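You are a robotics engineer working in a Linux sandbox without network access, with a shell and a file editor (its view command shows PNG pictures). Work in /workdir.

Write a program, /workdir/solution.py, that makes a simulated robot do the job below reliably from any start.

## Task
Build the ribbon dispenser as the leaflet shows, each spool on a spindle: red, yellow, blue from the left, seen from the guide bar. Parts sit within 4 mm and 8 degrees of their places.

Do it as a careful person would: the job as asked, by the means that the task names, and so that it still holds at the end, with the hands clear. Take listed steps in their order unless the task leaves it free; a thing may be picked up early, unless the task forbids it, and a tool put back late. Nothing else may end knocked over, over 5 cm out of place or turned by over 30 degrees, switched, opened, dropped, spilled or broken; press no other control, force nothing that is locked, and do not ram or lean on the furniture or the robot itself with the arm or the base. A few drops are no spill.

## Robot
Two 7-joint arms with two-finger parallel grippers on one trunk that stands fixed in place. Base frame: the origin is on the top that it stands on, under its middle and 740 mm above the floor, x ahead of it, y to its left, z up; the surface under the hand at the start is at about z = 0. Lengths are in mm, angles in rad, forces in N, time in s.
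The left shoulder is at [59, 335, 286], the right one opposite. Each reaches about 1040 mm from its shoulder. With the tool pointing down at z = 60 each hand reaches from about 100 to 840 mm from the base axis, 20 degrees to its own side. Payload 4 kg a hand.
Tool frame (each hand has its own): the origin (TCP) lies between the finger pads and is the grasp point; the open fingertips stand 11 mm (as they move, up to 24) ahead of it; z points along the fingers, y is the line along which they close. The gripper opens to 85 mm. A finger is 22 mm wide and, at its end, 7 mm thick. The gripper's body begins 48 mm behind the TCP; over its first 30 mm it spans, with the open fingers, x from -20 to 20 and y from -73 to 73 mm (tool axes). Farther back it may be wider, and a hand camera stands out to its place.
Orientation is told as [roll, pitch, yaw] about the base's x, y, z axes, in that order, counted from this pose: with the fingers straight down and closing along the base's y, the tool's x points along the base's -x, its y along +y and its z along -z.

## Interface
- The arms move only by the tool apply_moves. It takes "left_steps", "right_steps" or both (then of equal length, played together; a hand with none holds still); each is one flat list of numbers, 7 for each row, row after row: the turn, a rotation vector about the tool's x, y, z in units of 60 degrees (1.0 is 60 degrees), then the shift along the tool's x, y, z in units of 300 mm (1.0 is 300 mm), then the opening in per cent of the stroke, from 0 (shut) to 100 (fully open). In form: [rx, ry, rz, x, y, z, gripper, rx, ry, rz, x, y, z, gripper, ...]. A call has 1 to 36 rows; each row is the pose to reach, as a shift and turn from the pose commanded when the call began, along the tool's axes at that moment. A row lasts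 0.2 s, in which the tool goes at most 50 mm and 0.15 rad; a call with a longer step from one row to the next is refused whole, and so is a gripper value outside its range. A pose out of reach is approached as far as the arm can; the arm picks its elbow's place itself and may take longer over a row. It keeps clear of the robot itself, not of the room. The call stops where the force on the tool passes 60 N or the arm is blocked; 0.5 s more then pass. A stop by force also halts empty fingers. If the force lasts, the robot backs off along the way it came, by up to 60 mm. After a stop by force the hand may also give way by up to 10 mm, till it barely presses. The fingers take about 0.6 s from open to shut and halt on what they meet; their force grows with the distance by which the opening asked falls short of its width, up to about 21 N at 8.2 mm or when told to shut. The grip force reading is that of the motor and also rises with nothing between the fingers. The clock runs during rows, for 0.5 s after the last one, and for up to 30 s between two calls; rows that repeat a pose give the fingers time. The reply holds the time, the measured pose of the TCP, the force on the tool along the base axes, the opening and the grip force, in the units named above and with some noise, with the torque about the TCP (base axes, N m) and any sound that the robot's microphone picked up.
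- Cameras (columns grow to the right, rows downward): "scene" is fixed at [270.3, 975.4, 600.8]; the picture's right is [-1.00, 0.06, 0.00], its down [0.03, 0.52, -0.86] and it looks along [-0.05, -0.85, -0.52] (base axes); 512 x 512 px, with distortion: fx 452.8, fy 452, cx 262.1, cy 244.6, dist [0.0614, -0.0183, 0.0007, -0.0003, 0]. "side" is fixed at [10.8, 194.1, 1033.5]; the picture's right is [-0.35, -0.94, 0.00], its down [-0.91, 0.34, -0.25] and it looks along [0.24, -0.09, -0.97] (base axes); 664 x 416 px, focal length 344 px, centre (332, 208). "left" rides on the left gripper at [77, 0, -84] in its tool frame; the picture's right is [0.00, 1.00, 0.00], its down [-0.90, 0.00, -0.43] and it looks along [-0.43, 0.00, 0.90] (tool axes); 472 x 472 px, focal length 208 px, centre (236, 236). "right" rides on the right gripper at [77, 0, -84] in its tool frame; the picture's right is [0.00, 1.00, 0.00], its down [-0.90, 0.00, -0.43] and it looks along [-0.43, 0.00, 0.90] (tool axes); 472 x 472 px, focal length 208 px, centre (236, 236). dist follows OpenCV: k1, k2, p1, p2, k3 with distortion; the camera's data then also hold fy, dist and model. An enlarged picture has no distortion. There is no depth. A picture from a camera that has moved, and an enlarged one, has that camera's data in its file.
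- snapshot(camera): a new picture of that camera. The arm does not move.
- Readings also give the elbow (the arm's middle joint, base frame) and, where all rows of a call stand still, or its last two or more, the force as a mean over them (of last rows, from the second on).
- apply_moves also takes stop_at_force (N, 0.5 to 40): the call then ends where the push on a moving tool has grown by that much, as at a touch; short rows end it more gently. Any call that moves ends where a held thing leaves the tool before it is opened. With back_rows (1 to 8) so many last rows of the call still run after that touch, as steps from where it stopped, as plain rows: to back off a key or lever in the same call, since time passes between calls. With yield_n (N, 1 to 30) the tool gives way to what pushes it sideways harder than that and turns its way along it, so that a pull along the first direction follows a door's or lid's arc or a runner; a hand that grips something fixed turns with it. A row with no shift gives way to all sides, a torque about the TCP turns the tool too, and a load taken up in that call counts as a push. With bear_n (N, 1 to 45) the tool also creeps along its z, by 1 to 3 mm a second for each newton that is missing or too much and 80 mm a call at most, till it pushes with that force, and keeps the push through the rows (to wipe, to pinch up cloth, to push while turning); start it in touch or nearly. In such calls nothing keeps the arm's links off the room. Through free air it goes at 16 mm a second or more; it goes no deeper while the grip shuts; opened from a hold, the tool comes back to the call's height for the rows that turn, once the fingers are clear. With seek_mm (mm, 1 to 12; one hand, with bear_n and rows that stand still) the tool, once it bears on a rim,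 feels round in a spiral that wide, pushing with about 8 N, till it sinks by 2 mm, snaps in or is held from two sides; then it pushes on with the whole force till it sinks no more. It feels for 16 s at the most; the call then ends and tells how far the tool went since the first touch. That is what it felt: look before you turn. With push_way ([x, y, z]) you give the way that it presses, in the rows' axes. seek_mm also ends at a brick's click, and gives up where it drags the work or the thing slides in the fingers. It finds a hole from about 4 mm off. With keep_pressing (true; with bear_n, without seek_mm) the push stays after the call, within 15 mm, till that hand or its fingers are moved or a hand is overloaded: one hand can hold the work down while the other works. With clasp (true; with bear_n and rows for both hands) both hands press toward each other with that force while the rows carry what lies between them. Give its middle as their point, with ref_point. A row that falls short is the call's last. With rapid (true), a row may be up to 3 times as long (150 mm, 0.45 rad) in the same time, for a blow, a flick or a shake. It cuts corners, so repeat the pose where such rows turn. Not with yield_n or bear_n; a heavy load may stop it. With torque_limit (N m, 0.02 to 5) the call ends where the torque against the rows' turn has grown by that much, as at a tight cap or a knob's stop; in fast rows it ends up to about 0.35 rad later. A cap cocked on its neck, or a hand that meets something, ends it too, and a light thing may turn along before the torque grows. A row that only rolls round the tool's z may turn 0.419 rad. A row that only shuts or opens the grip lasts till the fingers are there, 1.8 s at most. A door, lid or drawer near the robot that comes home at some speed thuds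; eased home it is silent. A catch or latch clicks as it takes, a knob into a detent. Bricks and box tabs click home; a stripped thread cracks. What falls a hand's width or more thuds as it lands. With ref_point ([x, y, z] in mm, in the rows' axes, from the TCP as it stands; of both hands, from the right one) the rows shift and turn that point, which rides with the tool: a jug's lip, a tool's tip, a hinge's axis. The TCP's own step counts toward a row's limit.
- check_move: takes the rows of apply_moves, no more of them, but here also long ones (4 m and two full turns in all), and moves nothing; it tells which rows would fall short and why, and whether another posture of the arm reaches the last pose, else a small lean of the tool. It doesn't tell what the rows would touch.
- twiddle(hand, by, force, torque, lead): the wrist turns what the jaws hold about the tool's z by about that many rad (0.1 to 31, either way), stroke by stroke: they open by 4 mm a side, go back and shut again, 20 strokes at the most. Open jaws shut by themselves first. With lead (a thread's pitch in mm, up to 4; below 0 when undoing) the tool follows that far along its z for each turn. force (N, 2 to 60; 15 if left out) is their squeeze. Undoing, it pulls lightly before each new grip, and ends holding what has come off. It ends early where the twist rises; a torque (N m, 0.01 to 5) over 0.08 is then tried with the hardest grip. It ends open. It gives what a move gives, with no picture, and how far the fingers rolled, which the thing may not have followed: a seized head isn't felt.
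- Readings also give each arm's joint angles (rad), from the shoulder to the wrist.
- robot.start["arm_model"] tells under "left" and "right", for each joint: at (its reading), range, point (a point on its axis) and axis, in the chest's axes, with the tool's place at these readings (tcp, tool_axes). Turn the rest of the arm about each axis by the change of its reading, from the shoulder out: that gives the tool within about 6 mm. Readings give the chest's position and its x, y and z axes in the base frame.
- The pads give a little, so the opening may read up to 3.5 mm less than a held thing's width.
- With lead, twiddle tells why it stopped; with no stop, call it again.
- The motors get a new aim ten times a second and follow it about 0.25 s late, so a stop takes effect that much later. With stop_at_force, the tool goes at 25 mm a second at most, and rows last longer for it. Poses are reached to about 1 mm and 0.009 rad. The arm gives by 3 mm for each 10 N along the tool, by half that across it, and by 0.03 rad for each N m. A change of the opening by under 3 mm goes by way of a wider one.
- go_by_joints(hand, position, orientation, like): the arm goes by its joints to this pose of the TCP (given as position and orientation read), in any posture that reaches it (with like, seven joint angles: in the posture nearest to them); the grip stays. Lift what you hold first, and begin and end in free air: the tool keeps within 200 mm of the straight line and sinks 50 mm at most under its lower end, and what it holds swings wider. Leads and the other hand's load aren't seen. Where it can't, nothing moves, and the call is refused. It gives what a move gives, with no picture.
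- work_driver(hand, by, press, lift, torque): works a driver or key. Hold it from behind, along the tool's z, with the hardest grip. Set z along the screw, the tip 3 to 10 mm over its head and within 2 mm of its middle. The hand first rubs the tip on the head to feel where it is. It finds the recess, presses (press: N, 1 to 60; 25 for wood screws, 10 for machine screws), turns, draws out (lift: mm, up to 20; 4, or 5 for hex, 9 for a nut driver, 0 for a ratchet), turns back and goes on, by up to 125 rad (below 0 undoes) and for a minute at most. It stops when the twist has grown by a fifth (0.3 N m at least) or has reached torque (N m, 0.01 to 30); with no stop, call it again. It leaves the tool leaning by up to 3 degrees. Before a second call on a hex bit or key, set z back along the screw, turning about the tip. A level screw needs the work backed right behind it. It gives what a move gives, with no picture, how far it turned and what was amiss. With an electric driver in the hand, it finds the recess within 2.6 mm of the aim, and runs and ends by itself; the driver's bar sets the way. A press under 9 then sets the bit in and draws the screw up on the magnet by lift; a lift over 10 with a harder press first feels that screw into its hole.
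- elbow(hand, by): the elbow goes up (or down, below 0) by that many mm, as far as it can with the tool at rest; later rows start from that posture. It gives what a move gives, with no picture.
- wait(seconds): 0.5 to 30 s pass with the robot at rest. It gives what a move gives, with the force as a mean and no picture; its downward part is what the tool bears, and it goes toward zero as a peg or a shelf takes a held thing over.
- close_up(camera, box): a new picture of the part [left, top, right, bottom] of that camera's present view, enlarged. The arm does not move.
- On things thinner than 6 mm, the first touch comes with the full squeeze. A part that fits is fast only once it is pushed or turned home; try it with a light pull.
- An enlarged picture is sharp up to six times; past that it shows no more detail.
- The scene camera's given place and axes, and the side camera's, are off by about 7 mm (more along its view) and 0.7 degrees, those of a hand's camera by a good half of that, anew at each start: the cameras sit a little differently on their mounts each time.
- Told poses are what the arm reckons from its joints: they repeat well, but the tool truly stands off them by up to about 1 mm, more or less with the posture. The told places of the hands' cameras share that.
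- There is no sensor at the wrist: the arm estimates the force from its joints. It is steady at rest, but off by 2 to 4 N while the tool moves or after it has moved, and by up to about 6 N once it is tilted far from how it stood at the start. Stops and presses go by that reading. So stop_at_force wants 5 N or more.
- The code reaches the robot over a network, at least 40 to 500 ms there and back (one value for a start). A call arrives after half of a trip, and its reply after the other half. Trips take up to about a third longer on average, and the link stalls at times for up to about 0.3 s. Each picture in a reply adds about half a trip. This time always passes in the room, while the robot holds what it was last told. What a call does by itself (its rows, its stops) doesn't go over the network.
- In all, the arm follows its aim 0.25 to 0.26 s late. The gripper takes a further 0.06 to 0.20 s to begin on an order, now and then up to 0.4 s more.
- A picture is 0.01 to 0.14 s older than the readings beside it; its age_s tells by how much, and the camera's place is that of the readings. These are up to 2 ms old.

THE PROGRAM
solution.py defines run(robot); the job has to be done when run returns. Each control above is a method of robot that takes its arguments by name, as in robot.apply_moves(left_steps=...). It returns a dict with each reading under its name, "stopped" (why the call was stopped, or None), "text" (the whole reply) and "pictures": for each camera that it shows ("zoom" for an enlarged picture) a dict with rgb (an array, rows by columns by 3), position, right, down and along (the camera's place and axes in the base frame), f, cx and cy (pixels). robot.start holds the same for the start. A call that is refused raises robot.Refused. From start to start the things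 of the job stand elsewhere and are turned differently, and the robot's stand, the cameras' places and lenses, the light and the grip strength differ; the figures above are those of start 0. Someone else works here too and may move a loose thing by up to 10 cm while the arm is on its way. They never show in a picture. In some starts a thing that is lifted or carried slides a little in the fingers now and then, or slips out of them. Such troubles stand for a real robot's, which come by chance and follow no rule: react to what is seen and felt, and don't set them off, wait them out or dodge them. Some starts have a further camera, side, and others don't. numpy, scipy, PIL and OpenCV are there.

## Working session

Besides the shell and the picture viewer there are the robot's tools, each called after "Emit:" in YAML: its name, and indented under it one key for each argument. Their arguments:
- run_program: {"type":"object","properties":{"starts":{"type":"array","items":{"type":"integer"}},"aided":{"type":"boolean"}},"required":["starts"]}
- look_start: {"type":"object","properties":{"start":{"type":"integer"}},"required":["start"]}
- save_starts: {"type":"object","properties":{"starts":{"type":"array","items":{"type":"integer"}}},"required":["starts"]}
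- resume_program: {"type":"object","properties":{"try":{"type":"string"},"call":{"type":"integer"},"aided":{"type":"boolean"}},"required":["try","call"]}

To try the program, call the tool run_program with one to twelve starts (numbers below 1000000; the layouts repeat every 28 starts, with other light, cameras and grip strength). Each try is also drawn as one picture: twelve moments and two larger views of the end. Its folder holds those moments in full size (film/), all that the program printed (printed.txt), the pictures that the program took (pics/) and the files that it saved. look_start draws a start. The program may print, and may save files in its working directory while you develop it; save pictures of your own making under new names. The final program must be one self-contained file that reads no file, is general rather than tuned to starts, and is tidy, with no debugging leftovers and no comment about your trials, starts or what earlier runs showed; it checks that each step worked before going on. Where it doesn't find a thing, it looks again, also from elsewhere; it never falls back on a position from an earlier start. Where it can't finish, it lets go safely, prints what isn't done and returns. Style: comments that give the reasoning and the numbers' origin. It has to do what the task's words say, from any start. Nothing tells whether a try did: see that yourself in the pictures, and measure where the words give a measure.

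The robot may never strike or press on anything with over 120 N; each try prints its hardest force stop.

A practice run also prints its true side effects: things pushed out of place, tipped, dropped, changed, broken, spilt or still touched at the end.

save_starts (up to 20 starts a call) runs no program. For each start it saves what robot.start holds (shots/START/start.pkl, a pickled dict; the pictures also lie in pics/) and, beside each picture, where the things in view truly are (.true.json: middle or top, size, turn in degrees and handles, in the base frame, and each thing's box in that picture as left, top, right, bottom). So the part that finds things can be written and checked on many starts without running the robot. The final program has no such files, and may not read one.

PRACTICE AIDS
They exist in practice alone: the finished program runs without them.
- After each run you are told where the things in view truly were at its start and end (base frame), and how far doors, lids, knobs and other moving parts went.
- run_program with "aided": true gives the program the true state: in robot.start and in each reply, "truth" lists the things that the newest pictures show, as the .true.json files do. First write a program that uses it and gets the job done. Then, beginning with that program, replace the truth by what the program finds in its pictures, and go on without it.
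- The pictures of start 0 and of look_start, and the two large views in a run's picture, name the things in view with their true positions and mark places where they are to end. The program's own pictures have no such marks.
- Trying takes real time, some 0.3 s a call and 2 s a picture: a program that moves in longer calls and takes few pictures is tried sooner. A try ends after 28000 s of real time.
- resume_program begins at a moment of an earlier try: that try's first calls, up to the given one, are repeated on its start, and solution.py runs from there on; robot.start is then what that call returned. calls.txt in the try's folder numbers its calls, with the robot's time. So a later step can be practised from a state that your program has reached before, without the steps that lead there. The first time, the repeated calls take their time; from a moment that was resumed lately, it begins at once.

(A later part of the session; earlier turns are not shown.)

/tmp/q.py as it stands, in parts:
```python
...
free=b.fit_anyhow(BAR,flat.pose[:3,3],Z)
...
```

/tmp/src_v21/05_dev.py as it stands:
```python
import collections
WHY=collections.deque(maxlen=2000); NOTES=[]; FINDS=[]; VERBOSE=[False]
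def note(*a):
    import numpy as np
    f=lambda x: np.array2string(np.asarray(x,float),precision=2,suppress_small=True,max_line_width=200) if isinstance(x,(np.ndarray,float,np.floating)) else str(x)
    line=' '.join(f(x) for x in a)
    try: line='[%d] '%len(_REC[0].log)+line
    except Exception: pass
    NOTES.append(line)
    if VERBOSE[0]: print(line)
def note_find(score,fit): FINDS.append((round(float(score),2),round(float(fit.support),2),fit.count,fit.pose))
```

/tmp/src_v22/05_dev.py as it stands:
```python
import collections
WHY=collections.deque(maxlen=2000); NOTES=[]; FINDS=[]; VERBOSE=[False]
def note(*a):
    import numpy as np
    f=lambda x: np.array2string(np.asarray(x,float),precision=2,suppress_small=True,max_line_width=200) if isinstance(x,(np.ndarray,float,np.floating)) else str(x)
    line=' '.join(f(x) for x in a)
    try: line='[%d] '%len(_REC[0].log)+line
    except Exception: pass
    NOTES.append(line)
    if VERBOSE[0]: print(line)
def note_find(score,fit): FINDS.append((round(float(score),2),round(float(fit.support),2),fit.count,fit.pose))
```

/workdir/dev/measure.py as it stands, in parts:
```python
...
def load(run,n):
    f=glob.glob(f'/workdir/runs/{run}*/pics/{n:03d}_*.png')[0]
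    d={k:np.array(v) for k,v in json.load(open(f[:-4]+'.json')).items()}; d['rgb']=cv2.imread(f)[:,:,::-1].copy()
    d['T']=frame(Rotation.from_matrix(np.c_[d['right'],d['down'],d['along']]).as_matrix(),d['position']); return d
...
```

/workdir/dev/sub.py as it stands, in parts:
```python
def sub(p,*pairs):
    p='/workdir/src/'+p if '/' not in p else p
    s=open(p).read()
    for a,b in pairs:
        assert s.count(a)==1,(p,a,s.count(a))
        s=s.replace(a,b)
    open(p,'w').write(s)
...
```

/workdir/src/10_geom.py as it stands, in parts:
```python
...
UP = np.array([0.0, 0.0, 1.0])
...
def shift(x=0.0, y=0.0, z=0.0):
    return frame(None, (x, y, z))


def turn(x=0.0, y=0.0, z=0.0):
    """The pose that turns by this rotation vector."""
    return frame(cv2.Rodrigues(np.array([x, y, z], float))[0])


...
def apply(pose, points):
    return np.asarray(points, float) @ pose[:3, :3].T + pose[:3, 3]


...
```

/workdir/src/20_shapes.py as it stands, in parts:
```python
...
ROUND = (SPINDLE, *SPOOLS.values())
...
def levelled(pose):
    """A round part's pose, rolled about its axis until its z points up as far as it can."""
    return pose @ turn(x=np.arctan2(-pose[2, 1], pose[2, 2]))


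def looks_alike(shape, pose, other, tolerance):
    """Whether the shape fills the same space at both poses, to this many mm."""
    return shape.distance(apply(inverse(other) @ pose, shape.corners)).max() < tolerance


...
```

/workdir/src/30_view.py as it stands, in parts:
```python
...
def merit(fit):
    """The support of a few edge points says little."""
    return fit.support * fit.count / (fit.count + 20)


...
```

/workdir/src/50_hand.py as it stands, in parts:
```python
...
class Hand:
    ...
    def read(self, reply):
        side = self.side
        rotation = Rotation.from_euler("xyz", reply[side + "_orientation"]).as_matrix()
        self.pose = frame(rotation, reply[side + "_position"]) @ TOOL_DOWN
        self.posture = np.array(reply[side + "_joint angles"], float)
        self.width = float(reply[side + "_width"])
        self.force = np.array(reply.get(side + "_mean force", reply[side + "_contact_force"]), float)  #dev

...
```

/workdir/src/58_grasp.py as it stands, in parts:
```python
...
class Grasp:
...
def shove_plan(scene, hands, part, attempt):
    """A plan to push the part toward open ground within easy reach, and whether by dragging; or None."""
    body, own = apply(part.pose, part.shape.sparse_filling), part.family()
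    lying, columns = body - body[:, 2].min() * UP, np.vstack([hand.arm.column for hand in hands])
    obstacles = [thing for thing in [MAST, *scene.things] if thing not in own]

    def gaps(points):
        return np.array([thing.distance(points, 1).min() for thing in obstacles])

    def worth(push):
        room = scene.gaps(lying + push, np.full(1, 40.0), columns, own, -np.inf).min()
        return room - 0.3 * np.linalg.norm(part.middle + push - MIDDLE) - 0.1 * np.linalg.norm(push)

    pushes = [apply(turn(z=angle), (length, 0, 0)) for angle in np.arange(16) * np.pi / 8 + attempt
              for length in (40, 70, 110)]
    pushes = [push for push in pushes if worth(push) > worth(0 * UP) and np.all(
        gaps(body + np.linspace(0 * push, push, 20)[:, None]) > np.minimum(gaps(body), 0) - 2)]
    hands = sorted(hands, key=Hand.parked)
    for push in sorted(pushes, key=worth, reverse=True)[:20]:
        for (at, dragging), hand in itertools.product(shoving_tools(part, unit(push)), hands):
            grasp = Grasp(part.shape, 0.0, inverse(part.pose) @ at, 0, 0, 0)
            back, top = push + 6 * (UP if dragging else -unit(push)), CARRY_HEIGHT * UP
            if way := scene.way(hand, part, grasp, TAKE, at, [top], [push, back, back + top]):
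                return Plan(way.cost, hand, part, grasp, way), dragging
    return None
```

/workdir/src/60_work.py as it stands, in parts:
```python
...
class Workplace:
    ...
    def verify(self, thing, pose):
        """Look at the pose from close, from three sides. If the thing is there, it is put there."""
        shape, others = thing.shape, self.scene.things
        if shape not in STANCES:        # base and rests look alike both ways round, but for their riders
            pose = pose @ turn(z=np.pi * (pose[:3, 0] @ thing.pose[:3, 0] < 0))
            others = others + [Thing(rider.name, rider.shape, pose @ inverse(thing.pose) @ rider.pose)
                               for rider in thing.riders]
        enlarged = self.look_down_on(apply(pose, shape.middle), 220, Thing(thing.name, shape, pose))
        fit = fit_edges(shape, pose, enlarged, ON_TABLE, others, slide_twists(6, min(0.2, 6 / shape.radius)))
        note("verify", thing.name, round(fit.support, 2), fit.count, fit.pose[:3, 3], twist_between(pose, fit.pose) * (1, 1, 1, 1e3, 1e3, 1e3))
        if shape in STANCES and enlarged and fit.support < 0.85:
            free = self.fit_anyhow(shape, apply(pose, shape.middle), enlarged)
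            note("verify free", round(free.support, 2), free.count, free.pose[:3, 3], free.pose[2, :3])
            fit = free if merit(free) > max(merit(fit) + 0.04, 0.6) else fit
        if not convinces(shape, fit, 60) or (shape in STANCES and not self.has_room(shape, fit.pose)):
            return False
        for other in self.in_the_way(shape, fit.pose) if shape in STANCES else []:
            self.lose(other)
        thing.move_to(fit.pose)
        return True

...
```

View /tmp/v.png

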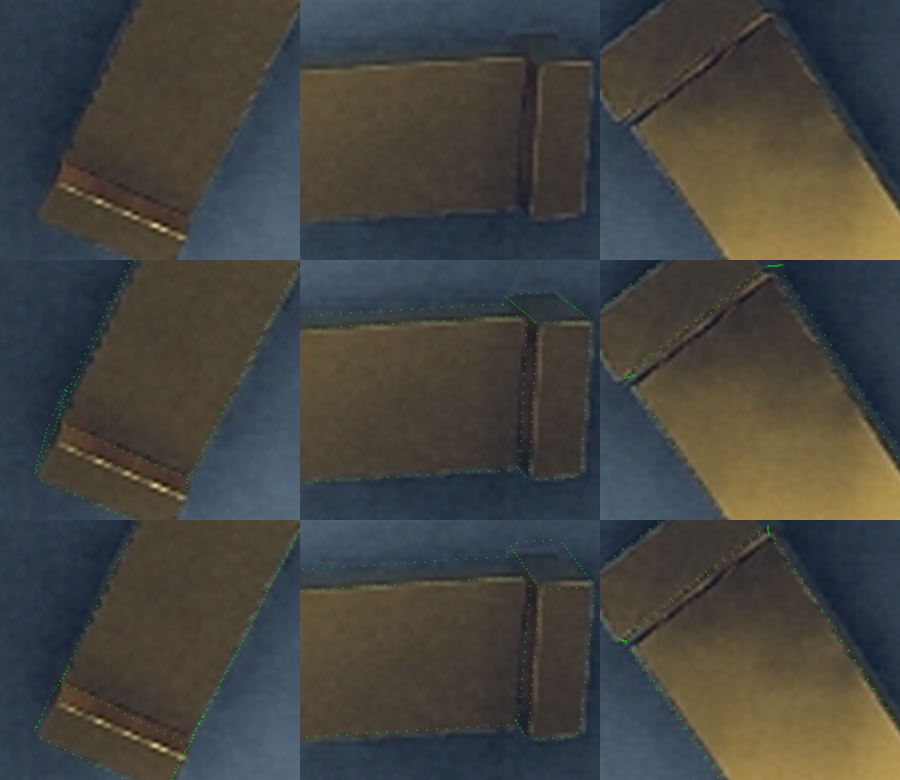

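```bash
cd /workdir; python3 - <<'EOF'
exec(open('/workdir/dev/sub.py').read())
sub('20_shapes.py',('''def looks_alike(shape''','''def settled(shape, pose):
    """The pose laid flat on the table if it is within 4 mm of that, else as it is.

    Pictures hardly tell the roll of a thin part, and nothing is low enough to prop one up so little.
    """
    pose = levelled(pose) if shape in ROUND else pose
    upward = max([*pose[:3, :3].T, *-pose[:3, :3].T], key=lambda axis: axis[2])
    middle = apply(pose, shape.middle)
    flat = shift(*middle) @ turn(*np.cross(upward, UP)) @ shift(*-middle) @ pose
    flat = shift(z=-apply(flat, shape.corners)[:, 2].min()) @ flat
    return flat if np.abs(apply(flat, shape.corners) - apply(pose, shape.corners)).max() < 4 else pose


def looks_alike(shape'''))
sub('60_work.py',('''            fit = free if merit(free) > max(merit(fit) + 0.04, 0.6) else fit
''','''            if merit(free) > max(merit(fit) + 0.04, 0.6):
                fit = free._replace(pose=settled(shape, free.pose))
'''))
sub('58_grasp.py',('''    pushes = [push for push in pushes if worth(push) > worth(0 * UP) and np.all(''',
'''    least = worth(0 * UP) - 20 * attempt        # in the end, any change of its pose is a gain
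    pushes = [push for push in pushes if worth(push) > least and np.all('''))
EOF
python3 /tmp/q.py | grep -v 'float64\|anyhow\|calibrate' | cut -c1-200
cat > /tmp/ls.py <<'EOF'
import glob,re,pickle,numpy as np
from scipy.spatial.transform import Rotation as R
n=rim=fail=0; rows=[]
for run in sorted(glob.glob('/workdir/runs/02[0345]_*')):
    L=[l for l in open(run+'/notes.txt').read().split('\n') if l]; part=None; log=None
    for i,l in enumerate(L):
        w=l.split()
        if len(w)>3 and w[1]=='take': part,side=w[2],w[3]
        if part!='cheek' or len(w)<2: continue
        if w[1]=='lower': n+=1; low=np.array(re.findall(r'\[([^\]]*)\]',l)[-2].split(),float); k0=int(w[0][1:-1])
        if w[1]=='seek':
            rim+=1; m=np.array(re.findall(r'\[([^\]]*)\]',l)[-2].split(),float); fail+=m[2]>2.5
            ld=np.array(re.findall(r'\[([^\]]*)\]',L[i-1])[-1].split(),float)
            log=log or pickle.load(open(run+'/log.pkl','rb')); k=int(w[0][1:-1])
            a,b=log[k0-1][2],log[k-1][2]; Rt=R.from_euler('xyz',a[side+'_orientation']).as_matrix()@np.diag([-1,1,-1])
            d=Rt.T@(np.array(b[side+'_position'])-a[side+'_position'])
            print(run[-12:],side[0],'stop z %.1f'%low[2],'pivot %4.0f'%ld[4],'seek moved (tool x,y) %.1f %.1f'%tuple(d[:2]),'left %.1f'%m[2])
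print(n,rim,fail)
EOF
python3 /tmp/ls.py
```

```text
verify bar 0.69 1031 [311.95 -89.51   8.19] [-0.1  -0.73 -0.43  0.66 -0.29  1.74]
verify free 0.93 1119 [312.46 -88.92   8.52] [-0.01 -0.99 -0.12]
True [312.46 -88.92   8.8 ] [-0. -1. -0.]
[('left', False, 1), ('left', False, 1), ('right', False, 1), ('right', False, 1)]
verify bar 0.72 1022 [312.04 -89.42   8.06] [-0.2  -0.61 -0.33  0.34 -0.73  2.44]
verify free 0.95 1105 [312.49 -88.86   8.12] [-0.   -0.99 -0.13]
True [312.49 -88.86   8.8 ] [-0. -1. -0.]
[('left', False, 1), ('left', False, 1), ('right', False, 1), ('right', False, 1)]
verify bar 0.74 1019 [312.04 -89.5    8.12] [-0.1  -0.64 -0.38 -0.09 -0.85  2.77]
verify free 0.81 1092 [311.5  -90.09   9.85] [-0.   -0.98  0.22]
True [311.5  -90.09   8.82] [-0. -1.  0.]
[('left', False, 1), ('right', False, 1), ('left', False, 1), ('right', False, 1)]
020_start304 r stop z 11.3 pivot    2 seek moved (tool x,y) 0.4 -1.2 left 0.2
023_start312 r stop z 10.7 pivot  -47 seek moved (tool x,y) 2.5 0.4 left 4.7
023_start314 r stop z 11.3 pivot   -1 seek moved (tool x,y) -1.7 1.7 left 0.1
s/024_start0 r stop z 10.4 pivot   12 seek moved (tool x,y) -6.1 -0.1 left 4.2
/024_start22 r stop z 11.2 pivot   -0 seek moved (tool x,y) -1.0 0.8 left -0.3
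s/024_start9 r stop z 10.6 pivot   -6 seek moved (tool x,y) 0.2 0.6 left -0.2
/025_start19 r stop z 10.6 pivot    1 seek moved (tool x,y) -0.6 0.5 left -0.4
/025_start26 r stop z 11.2 pivot    0 seek moved (tool x,y) -0.3 0.1 left 0.5
s/025_start9 r stop z 11.2 pivot   -0 seek moved (tool x,y) 0.9 -0.5 left 0.5
151 9 2
```

```bash
cd /workdir && ls && ls src dev && wc -l src/*.py solution.py && diff <(cat /tmp/src_v22/*.py) <(cat src/*.py)
```

```text
__pycache__
dev
pics
runs
shots
solution.py
src
start0
dev:
bench.py
build.py
chaos.py
chaos2.py
checkend.py
env.py
final.py
frompics.py
harvest.py
kin.py
kin2.py
kin3.py
kin4.py
lean_bench.py
lib.py
measure.py
mkresume.py
mont.py
notes.sh
recorder.py
shape0.py
sub.py
truth.py

src:
05_dev.py
10_geom.py
20_shapes.py
30_view.py
35_find.py
40_arm.py
50_hand.py
55_scene.py
58_grasp.py
60_work.py
70_job.py
    11 src/05_dev.py
    94 src/10_geom.py
   356 src/20_shapes.py
   250 src/30_view.py
   183 src/35_find.py
   120 src/40_arm.py
   190 src/50_hand.py
   210 src/55_scene.py
   252 src/58_grasp.py
   389 src/60_work.py
   568 src/70_job.py
  2565 solution.py
  5188 total
11a12,22
> """Builds the ribbon dispenser: four cheeks, three spools on their spindles, and the guide bar.
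> 
> The program keeps a model of every thing on the table. It finds them with the hand cameras, by
> colour and then by fitting their edges, and measures again from close before each grasp and each
> insertion. One hand works at a time, on ways that are checked against the model, while the other
> waits. Each step is checked by the fingers' width, by touch or by a picture; whatever has slid,
> fallen or been moved is looked for anew, and the job goes on from what is then seen.
> 
> Lengths are in mm, angles in rad and forces in N.
> """
> 
14d24
< import copy
28c38
< # Rigid poses: 4 x 4 matrices, lengths in mm.
---
> # Rigid poses: 4 x 4 matrices.
167,169d176
<     def middle_of(self, pose):
<         return pose @ shift(*self.middle)
< 
351a359,371
> def settled(shape, pose):
>     """The pose laid flat on the table if it is within 4 mm of that, else as it is.
> 
>     Pictures hardly tell the roll of a thin part, and nothing is low enough to prop one up so little.
>     """
>     pose = levelled(pose) if shape in ROUND else pose
>     upward = max([*pose[:3, :3].T, *-pose[:3, :3].T], key=lambda axis: axis[2])
>     middle = apply(pose, shape.middle)
>     flat = shift(*middle) @ turn(*np.cross(upward, UP)) @ shift(*-middle) @ pose
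>     flat = shift(z=-apply(flat, shape.corners)[:, 2].min()) @ flat
>     return flat if np.abs(apply(flat, shape.corners) - apply(pose, shape.corners)).max() < 4 else pose
> 
> 
599c619,620
<         place = self.offsets[1:-1] + self.STEP / 2 * (left - right) / np.minimum(left - 2 * mid + right, -1e-6)
---
>         bend = np.minimum(left - 2 * mid + right, -1e-6)        # of the parabola through the three samples
>         place = self.offsets[1:-1] + self.STEP / 2 * (left - right) / bend
649c670
<         for share in (1.0, 0.35):
---
>         for share in (1.0, 0.35):       # a coarse grid, then a fine one round its winner
654a676
>     # Least squares, drawn to edges within an ever narrower band, so that stray edges drop out.
686c708,709
<     beside = max((fit_edges(shape, best.pose @ shift(x), views, doubt, others) for x in (-6, -3, 3, 6)), key=merit)
---
>     fits = [fit_edges(shape, best.pose @ shift(x), views, doubt, others) for x in (-6, -3, 3, 6)]
>     beside = max(fits, key=merit)
702c725
< CELL = 4.0
---
> CELL = 4.0      # of the grid of votes: half the width of the thinnest part, the bar
706c729
< LEAST_MERIT = 0.9       # of votes (1.5 at best) and edges (1 at best) together
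---
> LEAST_TOTAL = 0.9       # of votes (1.5 at best) and edges (1 at best) together
830c853
<     return [fit for merit, fit in sorted(found, key=lambda entry: -entry[0]) if merit > LEAST_MERIT]
---
>     return [fit for total, fit in sorted(found, key=lambda entry: -entry[0]) if total > LEAST_TOTAL]
869c892,893
<     found = [(scores[k], frame(rotations[k], middles[k]) @ shift(*-shape.middle)) for k in best[np.argsort(-scores[best])]]
---
>     found = [(scores[k], frame(rotations[k], middles[k]) @ shift(*-shape.middle))
>              for k in best[np.argsort(-scores[best])]]
890c914,915
< FINGER_BALLS = np.vstack([balls_along((0, -50, -60), (0, 50, -60), 34), balls_along((0, -40, -5), (0, 40, -5), 34)])
---
> FINGER_BALLS = np.vstack([balls_along((0, -50, -60), (0, 50, -60), 34),
>                           balls_along((0, -40, -5), (0, 40, -5), 34)])
929a955
>         # (link, balls) from the column out; the radii are the links' as the cameras show them.
1056c1082,1086
<             if why := self.take_reply(self.robot.apply_moves(**steps, **options), part[-1]):
---
>             try:
>                 reply = self.robot.apply_moves(**steps, **options)
>             except self.robot.Refused as refusal:
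>                 return f"refused: {refusal}"
>             if why := self.take_reply(reply, part[-1]):
1217,1218c1247,1249
<             rays = np.c_[(4 * np.c_[columns, rows] - view.centre) / view.f, np.ones(len(rows))] @ view.camera[:3, :3].T
<             rays = rays[rays[:, 2] < -0.3]
---
>             rays = np.c_[(4 * np.c_[columns, rows] - view.centre) / view.f, np.ones(len(rows))]
>             rays = rays @ view.camera[:3, :3].T
>             rays = rays[rays[:, 2] < -0.3]      # flatter rays tell the distance too badly
1238c1269,1270
<         for a, b, c in self.fence[(box_corners(low, high)[:, :2] @ self.fence[:, :2].T + self.fence[:, 2]).max(0) > -reach]:
---
>         beyond = box_corners(low, high)[:, :2] @ self.fence[:, :2].T + self.fence[:, 2]
>         for a, b, c in self.fence[beyond.max(0) > -reach]:
1248c1280
<         """The least room in mm beyond the margin; other is the other arm's posture, if not its present one."""
---
>         """The least room beyond the margin; `other` is the other arm's posture, if not its present one."""
1362,1363c1394,1396
<         stones = [stone for stone in self.stepping_stones(hand, ends) if hand.bore_slope(stone[None]) < steepest]
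<         nodes = np.array([*ends, *(stone for stone in stones if room(stone[None]) > 0)])
---
>         stones = [stone for stone in self.stepping_stones(hand, ends)
>                   if hand.bore_slope(stone[None]) < steepest and room(stone[None]) > 0]
>         nodes = np.array([*ends, *stones])
1456c1489,1490
<     for lean, flip in itertools.product(np.array([90, -90, 135, -135]) * DEG, FLIPS):     # on an edge, or upside down
---
>     # Fallen onto an edge, or upside down.
>     for lean, flip in itertools.product(np.array([90, -90, 135, -135]) * DEG, FLIPS):
1590c1624,1625
<     aims = [part.middle, *(part.middle + share * (end - part.middle) for share in (0.5, 0.85) for end in ends)]
---
>     aims = [part.middle] + [part.middle + share * (end - part.middle)
>                             for share in (0.5, 0.85) for end in ends]
1609a1645
>     obstacles = [thing for thing in [MAST, *scene.things] if thing not in own]
1612c1648
<         return np.array([thing.distance(points, 1).min() for thing in [MAST, *scene.things] if thing not in own])
---
>         return np.array([thing.distance(points, 1).min() for thing in obstacles])
1620c1656,1657
<     pushes = [push for push in pushes if worth(push) > worth(0 * UP) and np.all(
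---
>     least = worth(0 * UP) - 20 * attempt        # in the end, any change of its pose is a gain
>     pushes = [push for push in pushes if worth(push) > least and np.all(
1621a1659
>     hands = sorted(hands, key=Hand.parked)
1623c1661
<         for (at, dragging), hand in itertools.product(shoving_tools(part, unit(push)), sorted(hands, key=Hand.parked)):
---
>         for (at, dragging), hand in itertools.product(shoving_tools(part, unit(push)), hands):
1637,1638c1675,1677
< ANYHOW = (5, 5, 3, 0.1, 0.1, 0.15)
< GOOD_SUPPORT = 0.65     # a right fit has 0.8 or more, a wrong one seldom over 0.55
---
> ANYHOW = (5, 5, 3, 0.1, 0.1, 0.15)              # and about one that leans on something
> # Shade and glints hide up to a fifth of a right fit's edges; a wrong fit meets up to half by chance.
> GOOD_SUPPORT = 0.65
1640c1679
< # What is on the table at the start: name, shape, how many, and the height of its origin.
---
> # What the table holds to begin with: name, shape, how many, and the height of its origin.
1708,1710c1747
<         why = hand.swing(posture)
<         note("leg", hand.side, posture, np.abs(hand.posture - posture).max(), why)
<         if why:
---
>         if why := hand.swing(posture):
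1711a1749
>         note("leg", hand.side, posture, np.abs(hand.posture - posture).max())
1794c1832
<         """Find one more thing of this shape that stands as it does at the start."""
---
>         """Find one more thing of this shape that stands as it is laid out, upright."""
1857c1895,1896
<         bores = [spool.pose for spool in self.scene.things if spool.shape in SPOOLS.values() and not spool.riders]
---
>         bores = [spool.pose for spool in self.scene.things
>                  if spool.shape in SPOOLS.values() and not spool.riders]
1863c1902,1903
<         fits = [fit_edges(shape, pose, whole, ANYHOW, things) for pose in leaning_poses(shape, point, whole, things)]
---
>         poses = leaning_poses(shape, point, whole, things)
>         fits = [fit_edges(shape, pose, whole, ANYHOW, things) for pose in poses]
1884c1924
<         if shape not in STANCES:        # base and rests look the same both ways round, but for what they carry
---
>         if shape not in STANCES:        # base and rests look alike both ways round, but for their riders
1894c1934,1935
<             fit = free if merit(free) > max(merit(fit) + 0.04, 0.6) else fit
---
>             if merit(free) > max(merit(fit) + 0.04, 0.6):
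>                 fit = free._replace(pose=settled(shape, free.pose))
1909c1950,1951
<             for _, pose in distinct(thing.shape, [(fit, fit.pose) for fit in fits], 8, 4) + [(None, thing.pose)]:
---
>             likely = distinct(thing.shape, [(fit, fit.pose) for fit in fits], 8, 4)
>             for pose in [pose for _, pose in likely] + [thing.pose]:
1971c2013,2014
<         doubt = np.array([3 * along_x, 0.7 * along_y, 3 * along_z, 0.01 * about_x, 0.08 * about_y, 0.01 * about_z])
---
>         doubt = np.array([3 * along_x, 0.7 * along_y, 3 * along_z,
>                           0.01 * about_x, 0.08 * about_y, 0.01 * about_z])
1978c2021,2022
<             unmoved = max((fit_edges(held.shape, held.pose, views, doubt * play, things) for play in plays), key=merit)
---
>             fits = [fit_edges(held.shape, held.pose, views, doubt * play, things) for play in plays]
>             unmoved = max(fits, key=merit)
1986c2030,2031
<             swung = [shift(*pivot) @ turn(*angle * y) @ shift(*-pivot) @ held.pose for angle in (0, 0.25, -0.25, 0.5, -0.5)]
---
>             swung = [shift(*pivot) @ turn(*angle * y) @ shift(*-pivot) @ held.pose
>                      for angle in (0, 0.25, -0.25, 0.5, -0.5)]
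2003,2005c2048,2050
<         # Which of its edges are hidden in the bore depends on the answer, so it takes many starts.
<         fits = [fit_edges(SPINDLE, pose @ shift(start * end), [view], doubt, others, doubt[:1])
<                 for start in range(-3, 22, 3)]
---
>         # Which of its edges are hidden in the bore depends on the answer, so it takes many guesses.
>         fits = [fit_edges(SPINDLE, pose @ shift(guess * end), [view], doubt, others, doubt[:1])
>                 for guess in range(-3, 22, 3)]
2016,2017c2061,2062
< BASE_DOUBT = (3, 3, 1, 0.004, 0.004, 0.03)
< SEAT_DOUBT = (1.5, 1.5, 1.5, 0.03, 0.03, 0.03)
---
> BASE_DOUBT = (3, 3, 1, 0.004, 0.004, 0.03)          # its height is as unsure as the camera's place
> SEAT_DOUBT = (1.5, 1.5, 1.5, 0.03, 0.03, 0.03)      # the play of a part in its seat
2091c2136,2137
<             why = hand.bear([shift(*share * push) @ way.at for share in np.linspace(-0.2, 1, 24).clip(0)], TOUCH)
---
>             shares = np.linspace(-0.2, 1, 24).clip(0)       # the first rows stand still, to find the touch
>             hand.bear([shift(*share * push) @ way.at for share in shares], TOUCH)
2093,2094c2139,2140
<             why = hand.move(shift(*push) @ way.at, step=5, stop_at_force=BUMP)
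<         note("shoved", dragging, why, hand.force, hand.pose[:3, 3] - way.at[:3, 3])
---
>             hand.move(shift(*push) @ way.at, step=5, stop_at_force=BUMP)
>         note("shoved", dragging, hand.force, hand.pose[:3, 3] - way.at[:3, 3])
2152c2198,2199
<             if all(thing.distance(points + 5 * UP).min() > 0 for thing in self.others(part)) and self.bare(points):
---
>             free = all(thing.distance(points + 5 * UP).min() > 0 for thing in self.others(part))
>             if free and self.bare(points):
2195,2196c2242,2243
<         why = hand.move(shift(z=-0.7) @ goal, step=5, stop_at_force=TOUCH)
<         note("lower", why, self.miss(hand, self.base, seat), hand.force)
---
>         hand.move(shift(z=-0.7) @ goal, step=5, stop_at_force=TOUCH)        # poses are reached to about 1 mm
>         note("lower", self.miss(hand, self.base, seat), hand.force)
2200c2247
<             why = hand.bear([hand.aim] * 2, 10, seek_mm=3)
---
>             hand.bear([hand.aim] * 2, 10, seek_mm=3)
2202c2249
<             note("seek", why, self.miss(hand, self.base, seat), hand.force)
---
>             note("seek", self.miss(hand, self.base, seat), hand.force)
2251c2298,2299
<             goal = spool.pose @ shift((END_HOLD + 0.7) * side) @ tool     # 0.7 mm: it tends to go too far
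---
>             # Aim a little short: a second push mends too little, but none mends too much.
>             goal = spool.pose @ shift((END_HOLD + 0.7) * side) @ tool
2316c2364
<         seats = self.free_slots if thing.shape is CHEEK else [SEATS[thing.shape]] if thing.shape in SEATS else []
---
>         seats = [SEATS[thing.shape]] if thing.shape in SEATS else self.free_slots * (thing.shape is CHEEK)
2334c2382,2383
<         fixed = [thing for part in self.upper_parts for thing in (part.riders if part in unplaced else part.family())]
---
>         fixed = [thing for part in self.upper_parts
>                  for thing in (part.riders if part in unplaced else part.family())]
2360c2409,2410
<             return [(hand, grasp) for grasp in GRASPS[part.shape] if grasp.level < level for hand in self.hands]
---
>             better = [grasp for grasp in GRASPS[part.shape] if grasp.level < level]
>             return [(hand, grasp) for grasp in better for hand in self.hands]
2382,2384c2432,2436
<             goal = self.goal(parts[0].shape)
<             return sum(cost if plan or any(holds(self.scene, self.hands, parts[0], self.base.pose @ seat, PUT))
<                        else UNREACHABLE for cost, plan, seat in self.direct_plans(parts, goal))
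---
>             total = 0.0
>             for cost, plan, seat in self.direct_plans(parts, self.goal(parts[0].shape)):
>                 possible = plan or any(holds(self.scene, self.hands, parts[0], self.base.pose @ seat, PUT))
>                 total += cost if possible else UNREACHABLE
>             return total
2386c2438
<         def cost(pose):
---
>         def cost_of_all(pose):
2396c2448
<         self.base.pose = min([self.base.pose @ turn(z=flip) for flip in FLIPS], key=cost)
---
>         self.base.pose = min([self.base.pose @ turn(z=flip) for flip in FLIPS], key=cost_of_all)
2464c2516,2517
<         part.move_to(min(same_poses(part.shape, self.base.pose @ seat), key=lambda pose: apart(pose, part.pose)[1]))
---
>         poses = same_poses(part.shape, self.base.pose @ seat)
>         part.move_to(min(poses, key=lambda pose: apart(pose, part.pose)[1]))
2478c2531,2532
<         fit = fit_edges(self.base.shape, self.base.pose, views, BASE_DOUBT, self.others(self.base), slide_twists(5, 0.04))
---
>         fit = fit_edges(self.base.shape, self.base.pose, views, BASE_DOUBT, self.others(self.base),
>                         slide_twists(5, 0.04))
2490,2491c2544,2546
<             raised = [fit_edges(part.shape, shift(z=height) @ pose @ turn(y=rise / 84), views, SEAT_DOUBT, others,
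<                                 np.diag([2, 2, 3, 0, 0, 0])[:3]) for height, rise in ((5, 0), (7, 7), (7, -7))]
---
>             guesses = [shift(z=up) @ pose @ turn(y=rise / 84) for up, rise in ((5, 0), (7, 7), (7, -7))]
>             search = np.diag([2, 2, 3, 0, 0, 0])[:3]
>             raised = [fit_edges(part.shape, guess, views, SEAT_DOUBT, others, search) for guess in guesses]
2541c2596
<         with contextlib.suppress(Trouble, Hopeless):
---
>         with contextlib.suppress(Exception):
2565,2566c2620,2621
<     except (Trouble, Hopeless) as trouble:
<         note("END", trouble)
---
>     except Exception as trouble:        # whatever ends the job, nothing may be left in the hands
>         note("END", __import__("traceback").format_exc())
```

```bash
cd /workdir && cp -r src /tmp/src_v23 && python3 dev/final.py && diff /tmp/final_v22.py solution.py; cp solution.py /tmp/final_v23.py; sed -n 1,420p solution.py
```

```text
UNDEFINED colour top
UNDEFINED shape top
UNDEFINED name top
UNDEFINED x top
UNDEFINED y top
2581 lines; over 110: 0
348a349,361
> def settled(shape, pose):
>     """The pose laid flat on the table if it is within 4 mm of that, else as it is.
> 
>     Pictures hardly tell the roll of a thin part, and nothing is low enough to prop one up so little.
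>     """
>     pose = levelled(pose) if shape in ROUND else pose
>     upward = max([*pose[:3, :3].T, *-pose[:3, :3].T], key=lambda axis: axis[2])
>     middle = apply(pose, shape.middle)
>     flat = shift(*middle) @ turn(*np.cross(upward, UP)) @ shift(*-middle) @ pose
>     flat = shift(z=-apply(flat, shape.corners)[:, 2].min()) @ flat
>     return flat if np.abs(apply(flat, shape.corners) - apply(pose, shape.corners)).max() < 4 else pose
> 
> 
1629c1642,1643
<     pushes = [push for push in pushes if worth(push) > worth(0 * UP) and np.all(
---
>     least = worth(0 * UP) - 20 * attempt        # in the end, any change of its pose is a gain
>     pushes = [push for push in pushes if worth(push) > least and np.all(
1898c1912,1913
<             fit = free if merit(free) > max(merit(fit) + 0.04, 0.6) else fit
---
>             if merit(free) > max(merit(fit) + 0.04, 0.6):
>                 fit = free._replace(pose=settled(shape, free.pose))
"""Builds the ribbon dispenser: four cheeks, three spools on their spindles, and the guide bar.

The program keeps a model of every thing on the table. It finds them with the hand cameras, by
colour and then by fitting their edges, and measures again from close before each grasp and each
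insertion. One hand works at a time, on ways that are checked against the model, while the other
waits. Each step is checked by the fingers' width, by touch or by a picture; whatever has slid,
fallen or been moved is looked for anew, and the job goes on from what is then seen.

Lengths are in mm, angles in rad and forces in N.
"""

import collections
import contextlib
import functools
import itertools

import cv2
import numpy as np
from scipy.ndimage import gaussian_filter1d, maximum_filter, maximum_filter1d
from scipy.optimize import least_squares, linear_sum_assignment
from scipy.sparse.csgraph import dijkstra
from scipy.spatial import ConvexHull, cKDTree
from scipy.spatial.distance import cdist
from scipy.spatial.transform import Rotation


# ----------------------------------------------------------------------------------------------
# Rigid poses: 4 x 4 matrices.
# ----------------------------------------------------------------------------------------------

DEG = np.pi / 180
UP = np.array([0.0, 0.0, 1.0])


def frame(rotation=None, origin=(0, 0, 0)):
    pose = np.eye(4)
    if rotation is not None:
        pose[:3, :3] = rotation
    pose[:3, 3] = origin
    return pose


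def shift(x=0.0, y=0.0, z=0.0):
    return frame(None, (x, y, z))


def turn(x=0.0, y=0.0, z=0.0):
    """The pose that turns by this rotation vector."""
    return frame(cv2.Rodrigues(np.array([x, y, z], float))[0])


def inverse(pose):
    return frame(pose[:3, :3].T, -pose[:3, :3].T @ pose[:3, 3])


def apply(pose, points):
    return np.asarray(points, float) @ pose[:3, :3].T + pose[:3, 3]


def rotation_vector(rotation):
    return Rotation.from_matrix(rotation[:3, :3]).as_rotvec()


def nudged(pose, twist):
    """The pose shifted by twist[:3] and turned about its own origin by twist[3:], in outer axes."""
    return frame(turn(*twist[3:])[:3, :3] @ pose[:3, :3], pose[:3, 3] + twist[:3])


def twist_between(start, end):
    """The twist with which nudged() takes start to end."""
    return np.r_[end[:3, 3] - start[:3, 3], rotation_vector(end[:3, :3] @ start[:3, :3].T)]


def apart(a, b):
    """Distance (mm) and angle (rad) between two poses."""
    twist = twist_between(a, b)
    return np.linalg.norm(twist[:3]), np.linalg.norm(twist[3:])


def unit(vector):
    return vector / np.maximum(np.linalg.norm(vector, axis=-1, keepdims=True), 1e-9)


def thinned(points, cell):
    """One point out of each cube of this size."""
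    return points[np.unique(np.floor(points / cell), axis=0, return_index=True)[1]]


def heading(pose):
    return np.arctan2(pose[1, 0], pose[0, 0])


def on_table(x, y, yaw, z=0.0):
    return shift(x, y, z) @ turn(z=yaw)


# ----------------------------------------------------------------------------------------------
# The things. Sizes were measured on enlarged pictures of the parts. Every part's x axis runs
# along the dispenser, y from the guide bar to the back and z up, so that in the finished
# dispenser all parts have the axes of the base.
# ----------------------------------------------------------------------------------------------

SLOT_X = (-72.0, -24.0, 24.0, 72.0)     # slots are 14.5 x 84.5 for cheeks of 14 x 84
SLOT_FLOOR, BASE_TOP = 10.0, 22.0
BAY_X = {"red": -48.0, "yellow": 0.0, "blue": 48.0}     # left to right, seen from the bar (-y)
AXLE_Y, AXLE_Z = 12.0, 68.0             # a spindle lying on the floors of the cheeks' pockets
BORE_PLAY = 0.5                         # a spool's bore is 13 wide, a spindle 12
BAR_Y, BAR_Z = -31.0, 52.0              # the bar's middle, on the floors of the front notches
SPOOL_SEATS, SPOOL_SEAT_Z = (-88.0, 0.0, 88.0), 38.0
SPINDLE_SEATS, SPINDLE_SEAT_Z = (-45.0, 0.0, 45.0), 20.0


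def box_corners(low, high):
    return np.array(list(itertools.product(*zip(low, high))), float)


class Shape:
    """Convex solids (what hides and collides) and edges (what shows in a picture)."""

    def __init__(self, colour=None):
        self.colour, self.core = colour, self       # the core is the part of it that has this colour
        self.pieces, self.tints, self.solids, self.corners = [], [], [], np.zeros((0, 3))
        self.lines, self.rings, self.drums = [], [], []

    def solid(self, corners, tint=None):
        corners = np.array(corners, float)
        self.pieces.append(corners)
        self.tints.append(tint or self.colour)
        self.solids.append(np.unique(ConvexHull(corners).equations.round(5), axis=0))
        self.corners = np.vstack([self.corners, corners])

    def path(self, points, closed=True):
        points = np.array(points, float)
        self.lines += list(zip(points, np.roll(points, -1, 0)))[:None if closed else -1]

    def block(self, low, high):
        self.solid(box_corners(low, high))

    def box(self, low, high):
        self.block(low, high)
        pairs = itertools.combinations(box_corners(low, high), 2)
        self.lines += [(a, b) for a, b in pairs if (a != b).sum() == 1]

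    def slab(self, x0, x1, profile, tint=None):
        self.solid([(x, y, z) for x in (x0, x1) for y, z in profile], tint)

    def drum(self, radius, x0, x1, outline=True, tint=None):
        angle = np.arange(20) * np.pi / 10
        self.slab(x0, x1, radius * np.c_[np.cos(angle), np.sin(angle)], tint)
        if outline:
            self.drums.append((radius, x0, x1))

    def joined(self, others):
        """This shape with the solids and straight edges of others, as (shape, pose), added."""
        whole = Shape(self.colour)
        whole.core = self.core
        for shape, pose in [(self, np.eye(4)), *others]:
            for corners, tint in zip(shape.pieces, shape.tints):
                whole.solid(apply(pose, corners), tint)
            whole.lines += [tuple(apply(pose, line)) for line in shape.lines]
        return whole

    def middle(self):
        return (self.corners.min(0) + self.corners.max(0)) / 2

    def radius(self):
        return np.linalg.norm(self.corners - self.middle, axis=1).max()

    def filling(self):
        """Points spread evenly through the inside, its outer skin included."""
        low, high = self.corners.min(0) + 0.3, self.corners.max(0) - 0.3
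        step = max(3.0, self.radius / 12)
        axes = [np.linspace(a, b, int((b - a) / step) + 2) for a, b in zip(low, high)]
        points = np.stack(np.meshgrid(*axes), -1).reshape(-1, 3)
        return points[self.distance(points) < 0]

    def sparse_filling(self):
        return np.vstack([thinned(self.filling, 8), thinned(self.corners, 8)])

    def distance(self, points, most=np.inf):
        """Signed distance, up to `most`; beside a corner it comes out too small, which is the safe side."""
        result = np.full(points.shape[:-1], float(most))
        near = np.all(np.abs(points - self.middle) < self.corners.max(0) - self.middle + most, axis=-1)
        if near.any():
            close = points[near].T
            result[near] = np.min([(s[:, :3] @ close + s[:, 3:]).max(0) for s in self.solids], axis=0)
        return result

    def hides(self, points, eye, inset=0.3):
        """Which of the points a solid hides from the eye. The inset spares the shape's own skin."""
        hidden = np.zeros(len(points), bool)
        for planes in self.solids:
            rate = (eye - points) @ planes[:, :3].T
            rate[np.abs(rate) < 1e-9] = 1e-9
            cross = -(points @ planes[:, :3].T + planes[:, 3] + inset) / rate
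            hidden |= np.where(rate < 0, cross, 0).max(1) < np.where(rate > 0, cross, 1).min(1)
        return hidden

    def edge_points(self, eye, step):
        """Points and directions along the edges and, for this eye, the outlines of round parts."""
        lines = list(self.lines)
        for radius, x0, x1 in self.drums:
            toward = np.arctan2(eye[2], eye[1])
            half = np.arccos(min(1.0, radius / (np.hypot(eye[1], eye[2]) + 1e-9)))
            for angle in (toward - half, toward + half):
                y, z = radius * np.cos(angle), radius * np.sin(angle)
                lines.append((np.array([x0, y, z]), np.array([x1, y, z])))
        starts, ends = np.array(lines).transpose(1, 0, 2)
        counts = np.maximum(1, np.linalg.norm(ends - starts, axis=1) / step).astype(int)
        which = np.repeat(np.arange(len(lines)), counts)
        share = np.concatenate([np.arange(1, n + 1) / (n + 1) for n in counts])
        points = [starts[which] + (ends - starts)[which] * share[:, None]]
        along = [unit(ends - starts)[which]]
        for radius, x in self.rings:
            angle = np.linspace(0, 2 * np.pi, max(8, int(2 * np.pi * radius / step)), endpoint=False)
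            points.append(np.c_[0 * angle + x, radius * np.cos(angle), radius * np.sin(angle)])
            along.append(np.c_[0 * angle, -np.sin(angle), np.cos(angle)])
        return np.vstack(points), np.vstack(along)


def base_shape():
    shape = Shape("walnut")
    for z, side in itertools.product((0, BASE_TOP), (-1, 1)):   # the rounded corners are left out
        shape.path([(-89, side * 56, z), (89, side * 56, z)], False)
        shape.path([(side * 96, -49, z), (side * 96, 49, z)], False)
    for x, z in itertools.product(SLOT_X, (SLOT_FLOOR, BASE_TOP)):
        shape.path([(x + a * 7.25, b * 42.25, z) for a, b in ((-1, -1), (1, -1), (1, 1), (-1, 1))])
    shape.block((-96, -56, 0), (96, 56, SLOT_FLOOR))
    shape.block((-96, -56, 0), (96, -42.25, BASE_TOP))
    shape.block((-96, 42.25, 0), (96, 56, BASE_TOP))
    for x0, x1 in zip(np.r_[-96, np.add(SLOT_X, 7.25)], np.r_[np.add(SLOT_X, -7.25), 96]):
        shape.block((x0, -56, 0), (x1, 56, BASE_TOP))
    return shape


def cheek_shape():
    """Origin under the middle of the foot. A 3.2 mm rib parts the two spindle pockets."""
    shape = Shape("white")
    back = [(42, 0), (42, 60), (32, 74)]
    pocket = [(21.4, 74), (18.4, 68), (18.4, 52), (5.6, 52), (5.6, 68), (2.6, 74)]
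    slope = [(-8, 74), (-21, 46)]
    notch = [(-25.1, 46), (-26.6, 43.5), (-26.6, 32), (-35.4, 32), (-35.4, 43.5), (-36.9, 46)]
    front = [(-42, 46), (-42, 0)]
    for y, z in back + slope + notch + front:
        shape.path([(-7, y, z), (7, y, z)], False)
    for side in (-1, 1):
        shape.path([(side * 7, y, z) for y, z in back + pocket + slope + notch + front])
        shape.path([(side * 1.6, y, z) for y, z in pocket])
        for y, z in pocket:
            shape.path([(side * 1.6, y, z), (side * 7, y, z)], False)
    shape.block((-7, -42, 0), (7, 42, 32))
    shape.block((-7, -18, 0), (7, 42, 52))
    shape.block((-1.6, -8, 0), (1.6, 32, 74))
    shape.slab(-7, 7, [(-35.4, 0)] + notch[4:] + front)
    shape.slab(-7, 7, [(-26.6, 0), (0, 0), (0, 46)] + notch[:2])
    shape.slab(-7, 7, [(-21, 0), (5.6, 0)] + pocket[4:] + slope)
    shape.slab(-7, 7, [(18.4, 0)] + back + pocket[:2])
    return shape


def spool_shape(colour):
    shape = Shape(colour)
    shape.drum(26.5, -12.5, 12.5)
    for side in (-1, 1):
        shape.drum(28, side * 12.5, side * 15, tint="white")
        shape.rings += [(28, side * 12.5), (26.5, side * 12.5)]
        shape.rings += [(radius, side * 15) for radius in (28, 23, 11, 6.75)]
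    return shape


def spindle_shape():
    shape = Shape("steel")
    shape.drum(6, -20, 20)
    shape.drum(4.5, -21.5, 21.5, outline=False)
    shape.rings += [(6, -20), (6, 20), (4.5, -21.5), (4.5, 21.5)]
    return shape


def bar_shape():
    shape = Shape("brass")
    shape.box((-80.4, -3.8, -9.9), (80.4, 3.8, 9.9))
    shape.box((-87, -8.8, -9.9), (-80.4, 8.8, 9.9))
    shape.box((80.4, -8.8, -9.9), (87, 8.8, 9.9))
    return shape


def rest_shape(half_size, seats, rail_y, top):
    """A board with two 5 mm rails across it for each seat; x is along the seated part's axis."""
    shape = Shape("beech")
    x, y, z = half_size
    shape.box((-x, -y, 0), (x, y, z))
    for seat, side in itertools.product(seats, (-1, 1)):
        shape.box((-x, seat + side * rail_y - 2.5, z), (x, seat + side * rail_y + 2.5, top))
    return shape


def leaflet_shape():
    """The leaning board, facing -y, with the wedge that its prop fills."""
    shape = Shape("print")
    shape.path([(-210, -96, 4), (210, -96, 4), (210, 69, 265), (-210, 69, 265)])
    shape.slab(-210, 210, [(-96, 0), (-96, 4), (69, 265), (72, 263), (97, 0)])
    return shape


def mast_shape():
    """The trunk's mast between the arms, in the base frame: foot, bracket and leaning pole."""
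    shape = Shape()
    angle = np.arange(12) * np.pi / 6
    ring = np.c_[np.cos(angle), np.sin(angle), 0 * angle]
    shape.solid(np.vstack([48 * ring, 48 * ring + 55 * UP, 36 * ring + 88 * UP]))
    shape.block((-140, -24, 80), (73, 24, 114))
    shape.solid(np.vstack([24 * ring + (-17, 0, 95), 24 * ring + (-190, 0, 1000)]))
    return shape


BASE, CHEEK, SPINDLE, BAR = base_shape(), cheek_shape(), spindle_shape(), bar_shape()
SPOOLS = {colour: spool_shape(colour) for colour in BAY_X}
SPOOL_REST = rest_shape((35, 120, 10), SPOOL_SEATS, 20.5, 15)
SPINDLE_REST = rest_shape((13, 65, 14), SPINDLE_SEATS, 9.5, 19)
LEAFLET = leaflet_shape()
ROUND = (SPINDLE, *SPOOLS.values())
CARRIERS = (BASE, SPOOL_REST, SPINDLE_REST)


def resting(shape, **rotation):
    """The shape after this turn, on the table, with its middle over the origin."""
    pose = turn(**rotation) @ shift(*-shape.middle)
    return shift(z=-apply(pose, shape.corners)[:, 2].min()) @ pose


# How a part can rest on the bare table. The first is the way it is wanted; from each of the
# others one pick and place, with the hand leaning, leads to an earlier one.
STANCES = {
    CHEEK: [np.eye(4), *(resting(CHEEK, **{axis: side * np.pi / 2}) for axis in "xy" for side in (-1, 1))],
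    BAR: [resting(BAR), resting(BAR, y=np.pi / 2), resting(BAR, x=np.pi / 2)],
    **{shape: [resting(shape), resting(shape, y=np.pi / 2)] for shape in ROUND},
}


def levelled(pose):
    """A round part's pose, rolled about its axis until its z points up as far as it can."""
    return pose @ turn(x=np.arctan2(-pose[2, 1], pose[2, 2]))


def settled(shape, pose):
    """The pose laid flat on the table if it is within 4 mm of that, else as it is.

    Pictures hardly tell the roll of a thin part, and nothing is low enough to prop one up so little.
    """
    pose = levelled(pose) if shape in ROUND else pose
    upward = max([*pose[:3, :3].T, *-pose[:3, :3].T], key=lambda axis: axis[2])
    middle = apply(pose, shape.middle)
    flat = shift(*middle) @ turn(*np.cross(upward, UP)) @ shift(*-middle) @ pose
    flat = shift(z=-apply(flat, shape.corners)[:, 2].min()) @ flat
    return flat if np.abs(apply(flat, shape.corners) - apply(pose, shape.corners)).max() < 4 else pose


def looks_alike(shape, pose, other, tolerance):
    """Whether the shape fills the same space at both poses, to this many mm."""
    return shape.distance(apply(inverse(other) @ pose, shape.corners)).max() < tolerance


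class Thing:
    def __init__(self, name, shape, pose):
        self.name, self.shape, self.pose = name, shape, pose
        self.riders = []        # things that lie on it or in it

    def family(self):
        return [self, *(thing for rider in self.riders for thing in rider.family())]

    def move_to(self, pose):
        for rider in self.riders:
            rider.move_to(pose @ inverse(self.pose) @ rider.pose)
        self.pose = pose

    @property
    def middle(self):
        return apply(self.pose, self.shape.middle)

    def bounds(self, spare=0.0):
        """The corners of a box round it."""
        corners = self.shape.corners
        return apply(self.pose, box_corners(corners.min(0) - spare, corners.max(0) + spare))

    def distance(self, points, most=np.inf):
        return self.shape.distance(apply(inverse(self.pose), points), most)

    def hides(self, points, eye, inset=0.3):
        back = inverse(self.pose)
        return self.shape.hides(apply(back, points), apply(back, eye), inset)


MAST = Thing("mast", mast_shape(), np.eye(4))


# ----------------------------------------------------------------------------------------------
# The hand, in its tool frame, measured on pictures taken by the other hand.
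# ----------------------------------------------------------------------------------------------

STROKE = 85.0
PAD_HALF_WIDTH = 11.0


def tip_ahead(width):
    """How far the fingertips stand ahead of the TCP: they swing on 57 mm links."""
    return 11.0 + np.sqrt(57.0 ** 2 - (width / 2 - 5.0) ** 2) - np.sqrt(57.0 ** 2 - 37.5 ** 2)


@functools.lru_cache(maxsize=None)
def hand_shape(width):
    """The fingers at this opening and the palm. The camera and the wrist are balls of the arm."""
    shape = Shape()
    gap, tip = width / 2, tip_ahead(width)
    elbow = 68.5 + 5.5 * np.sin(width / STROKE * 2.2)       # the outer link's upper joint
    for side in (-1, 1):
        def link(half, profile):
```

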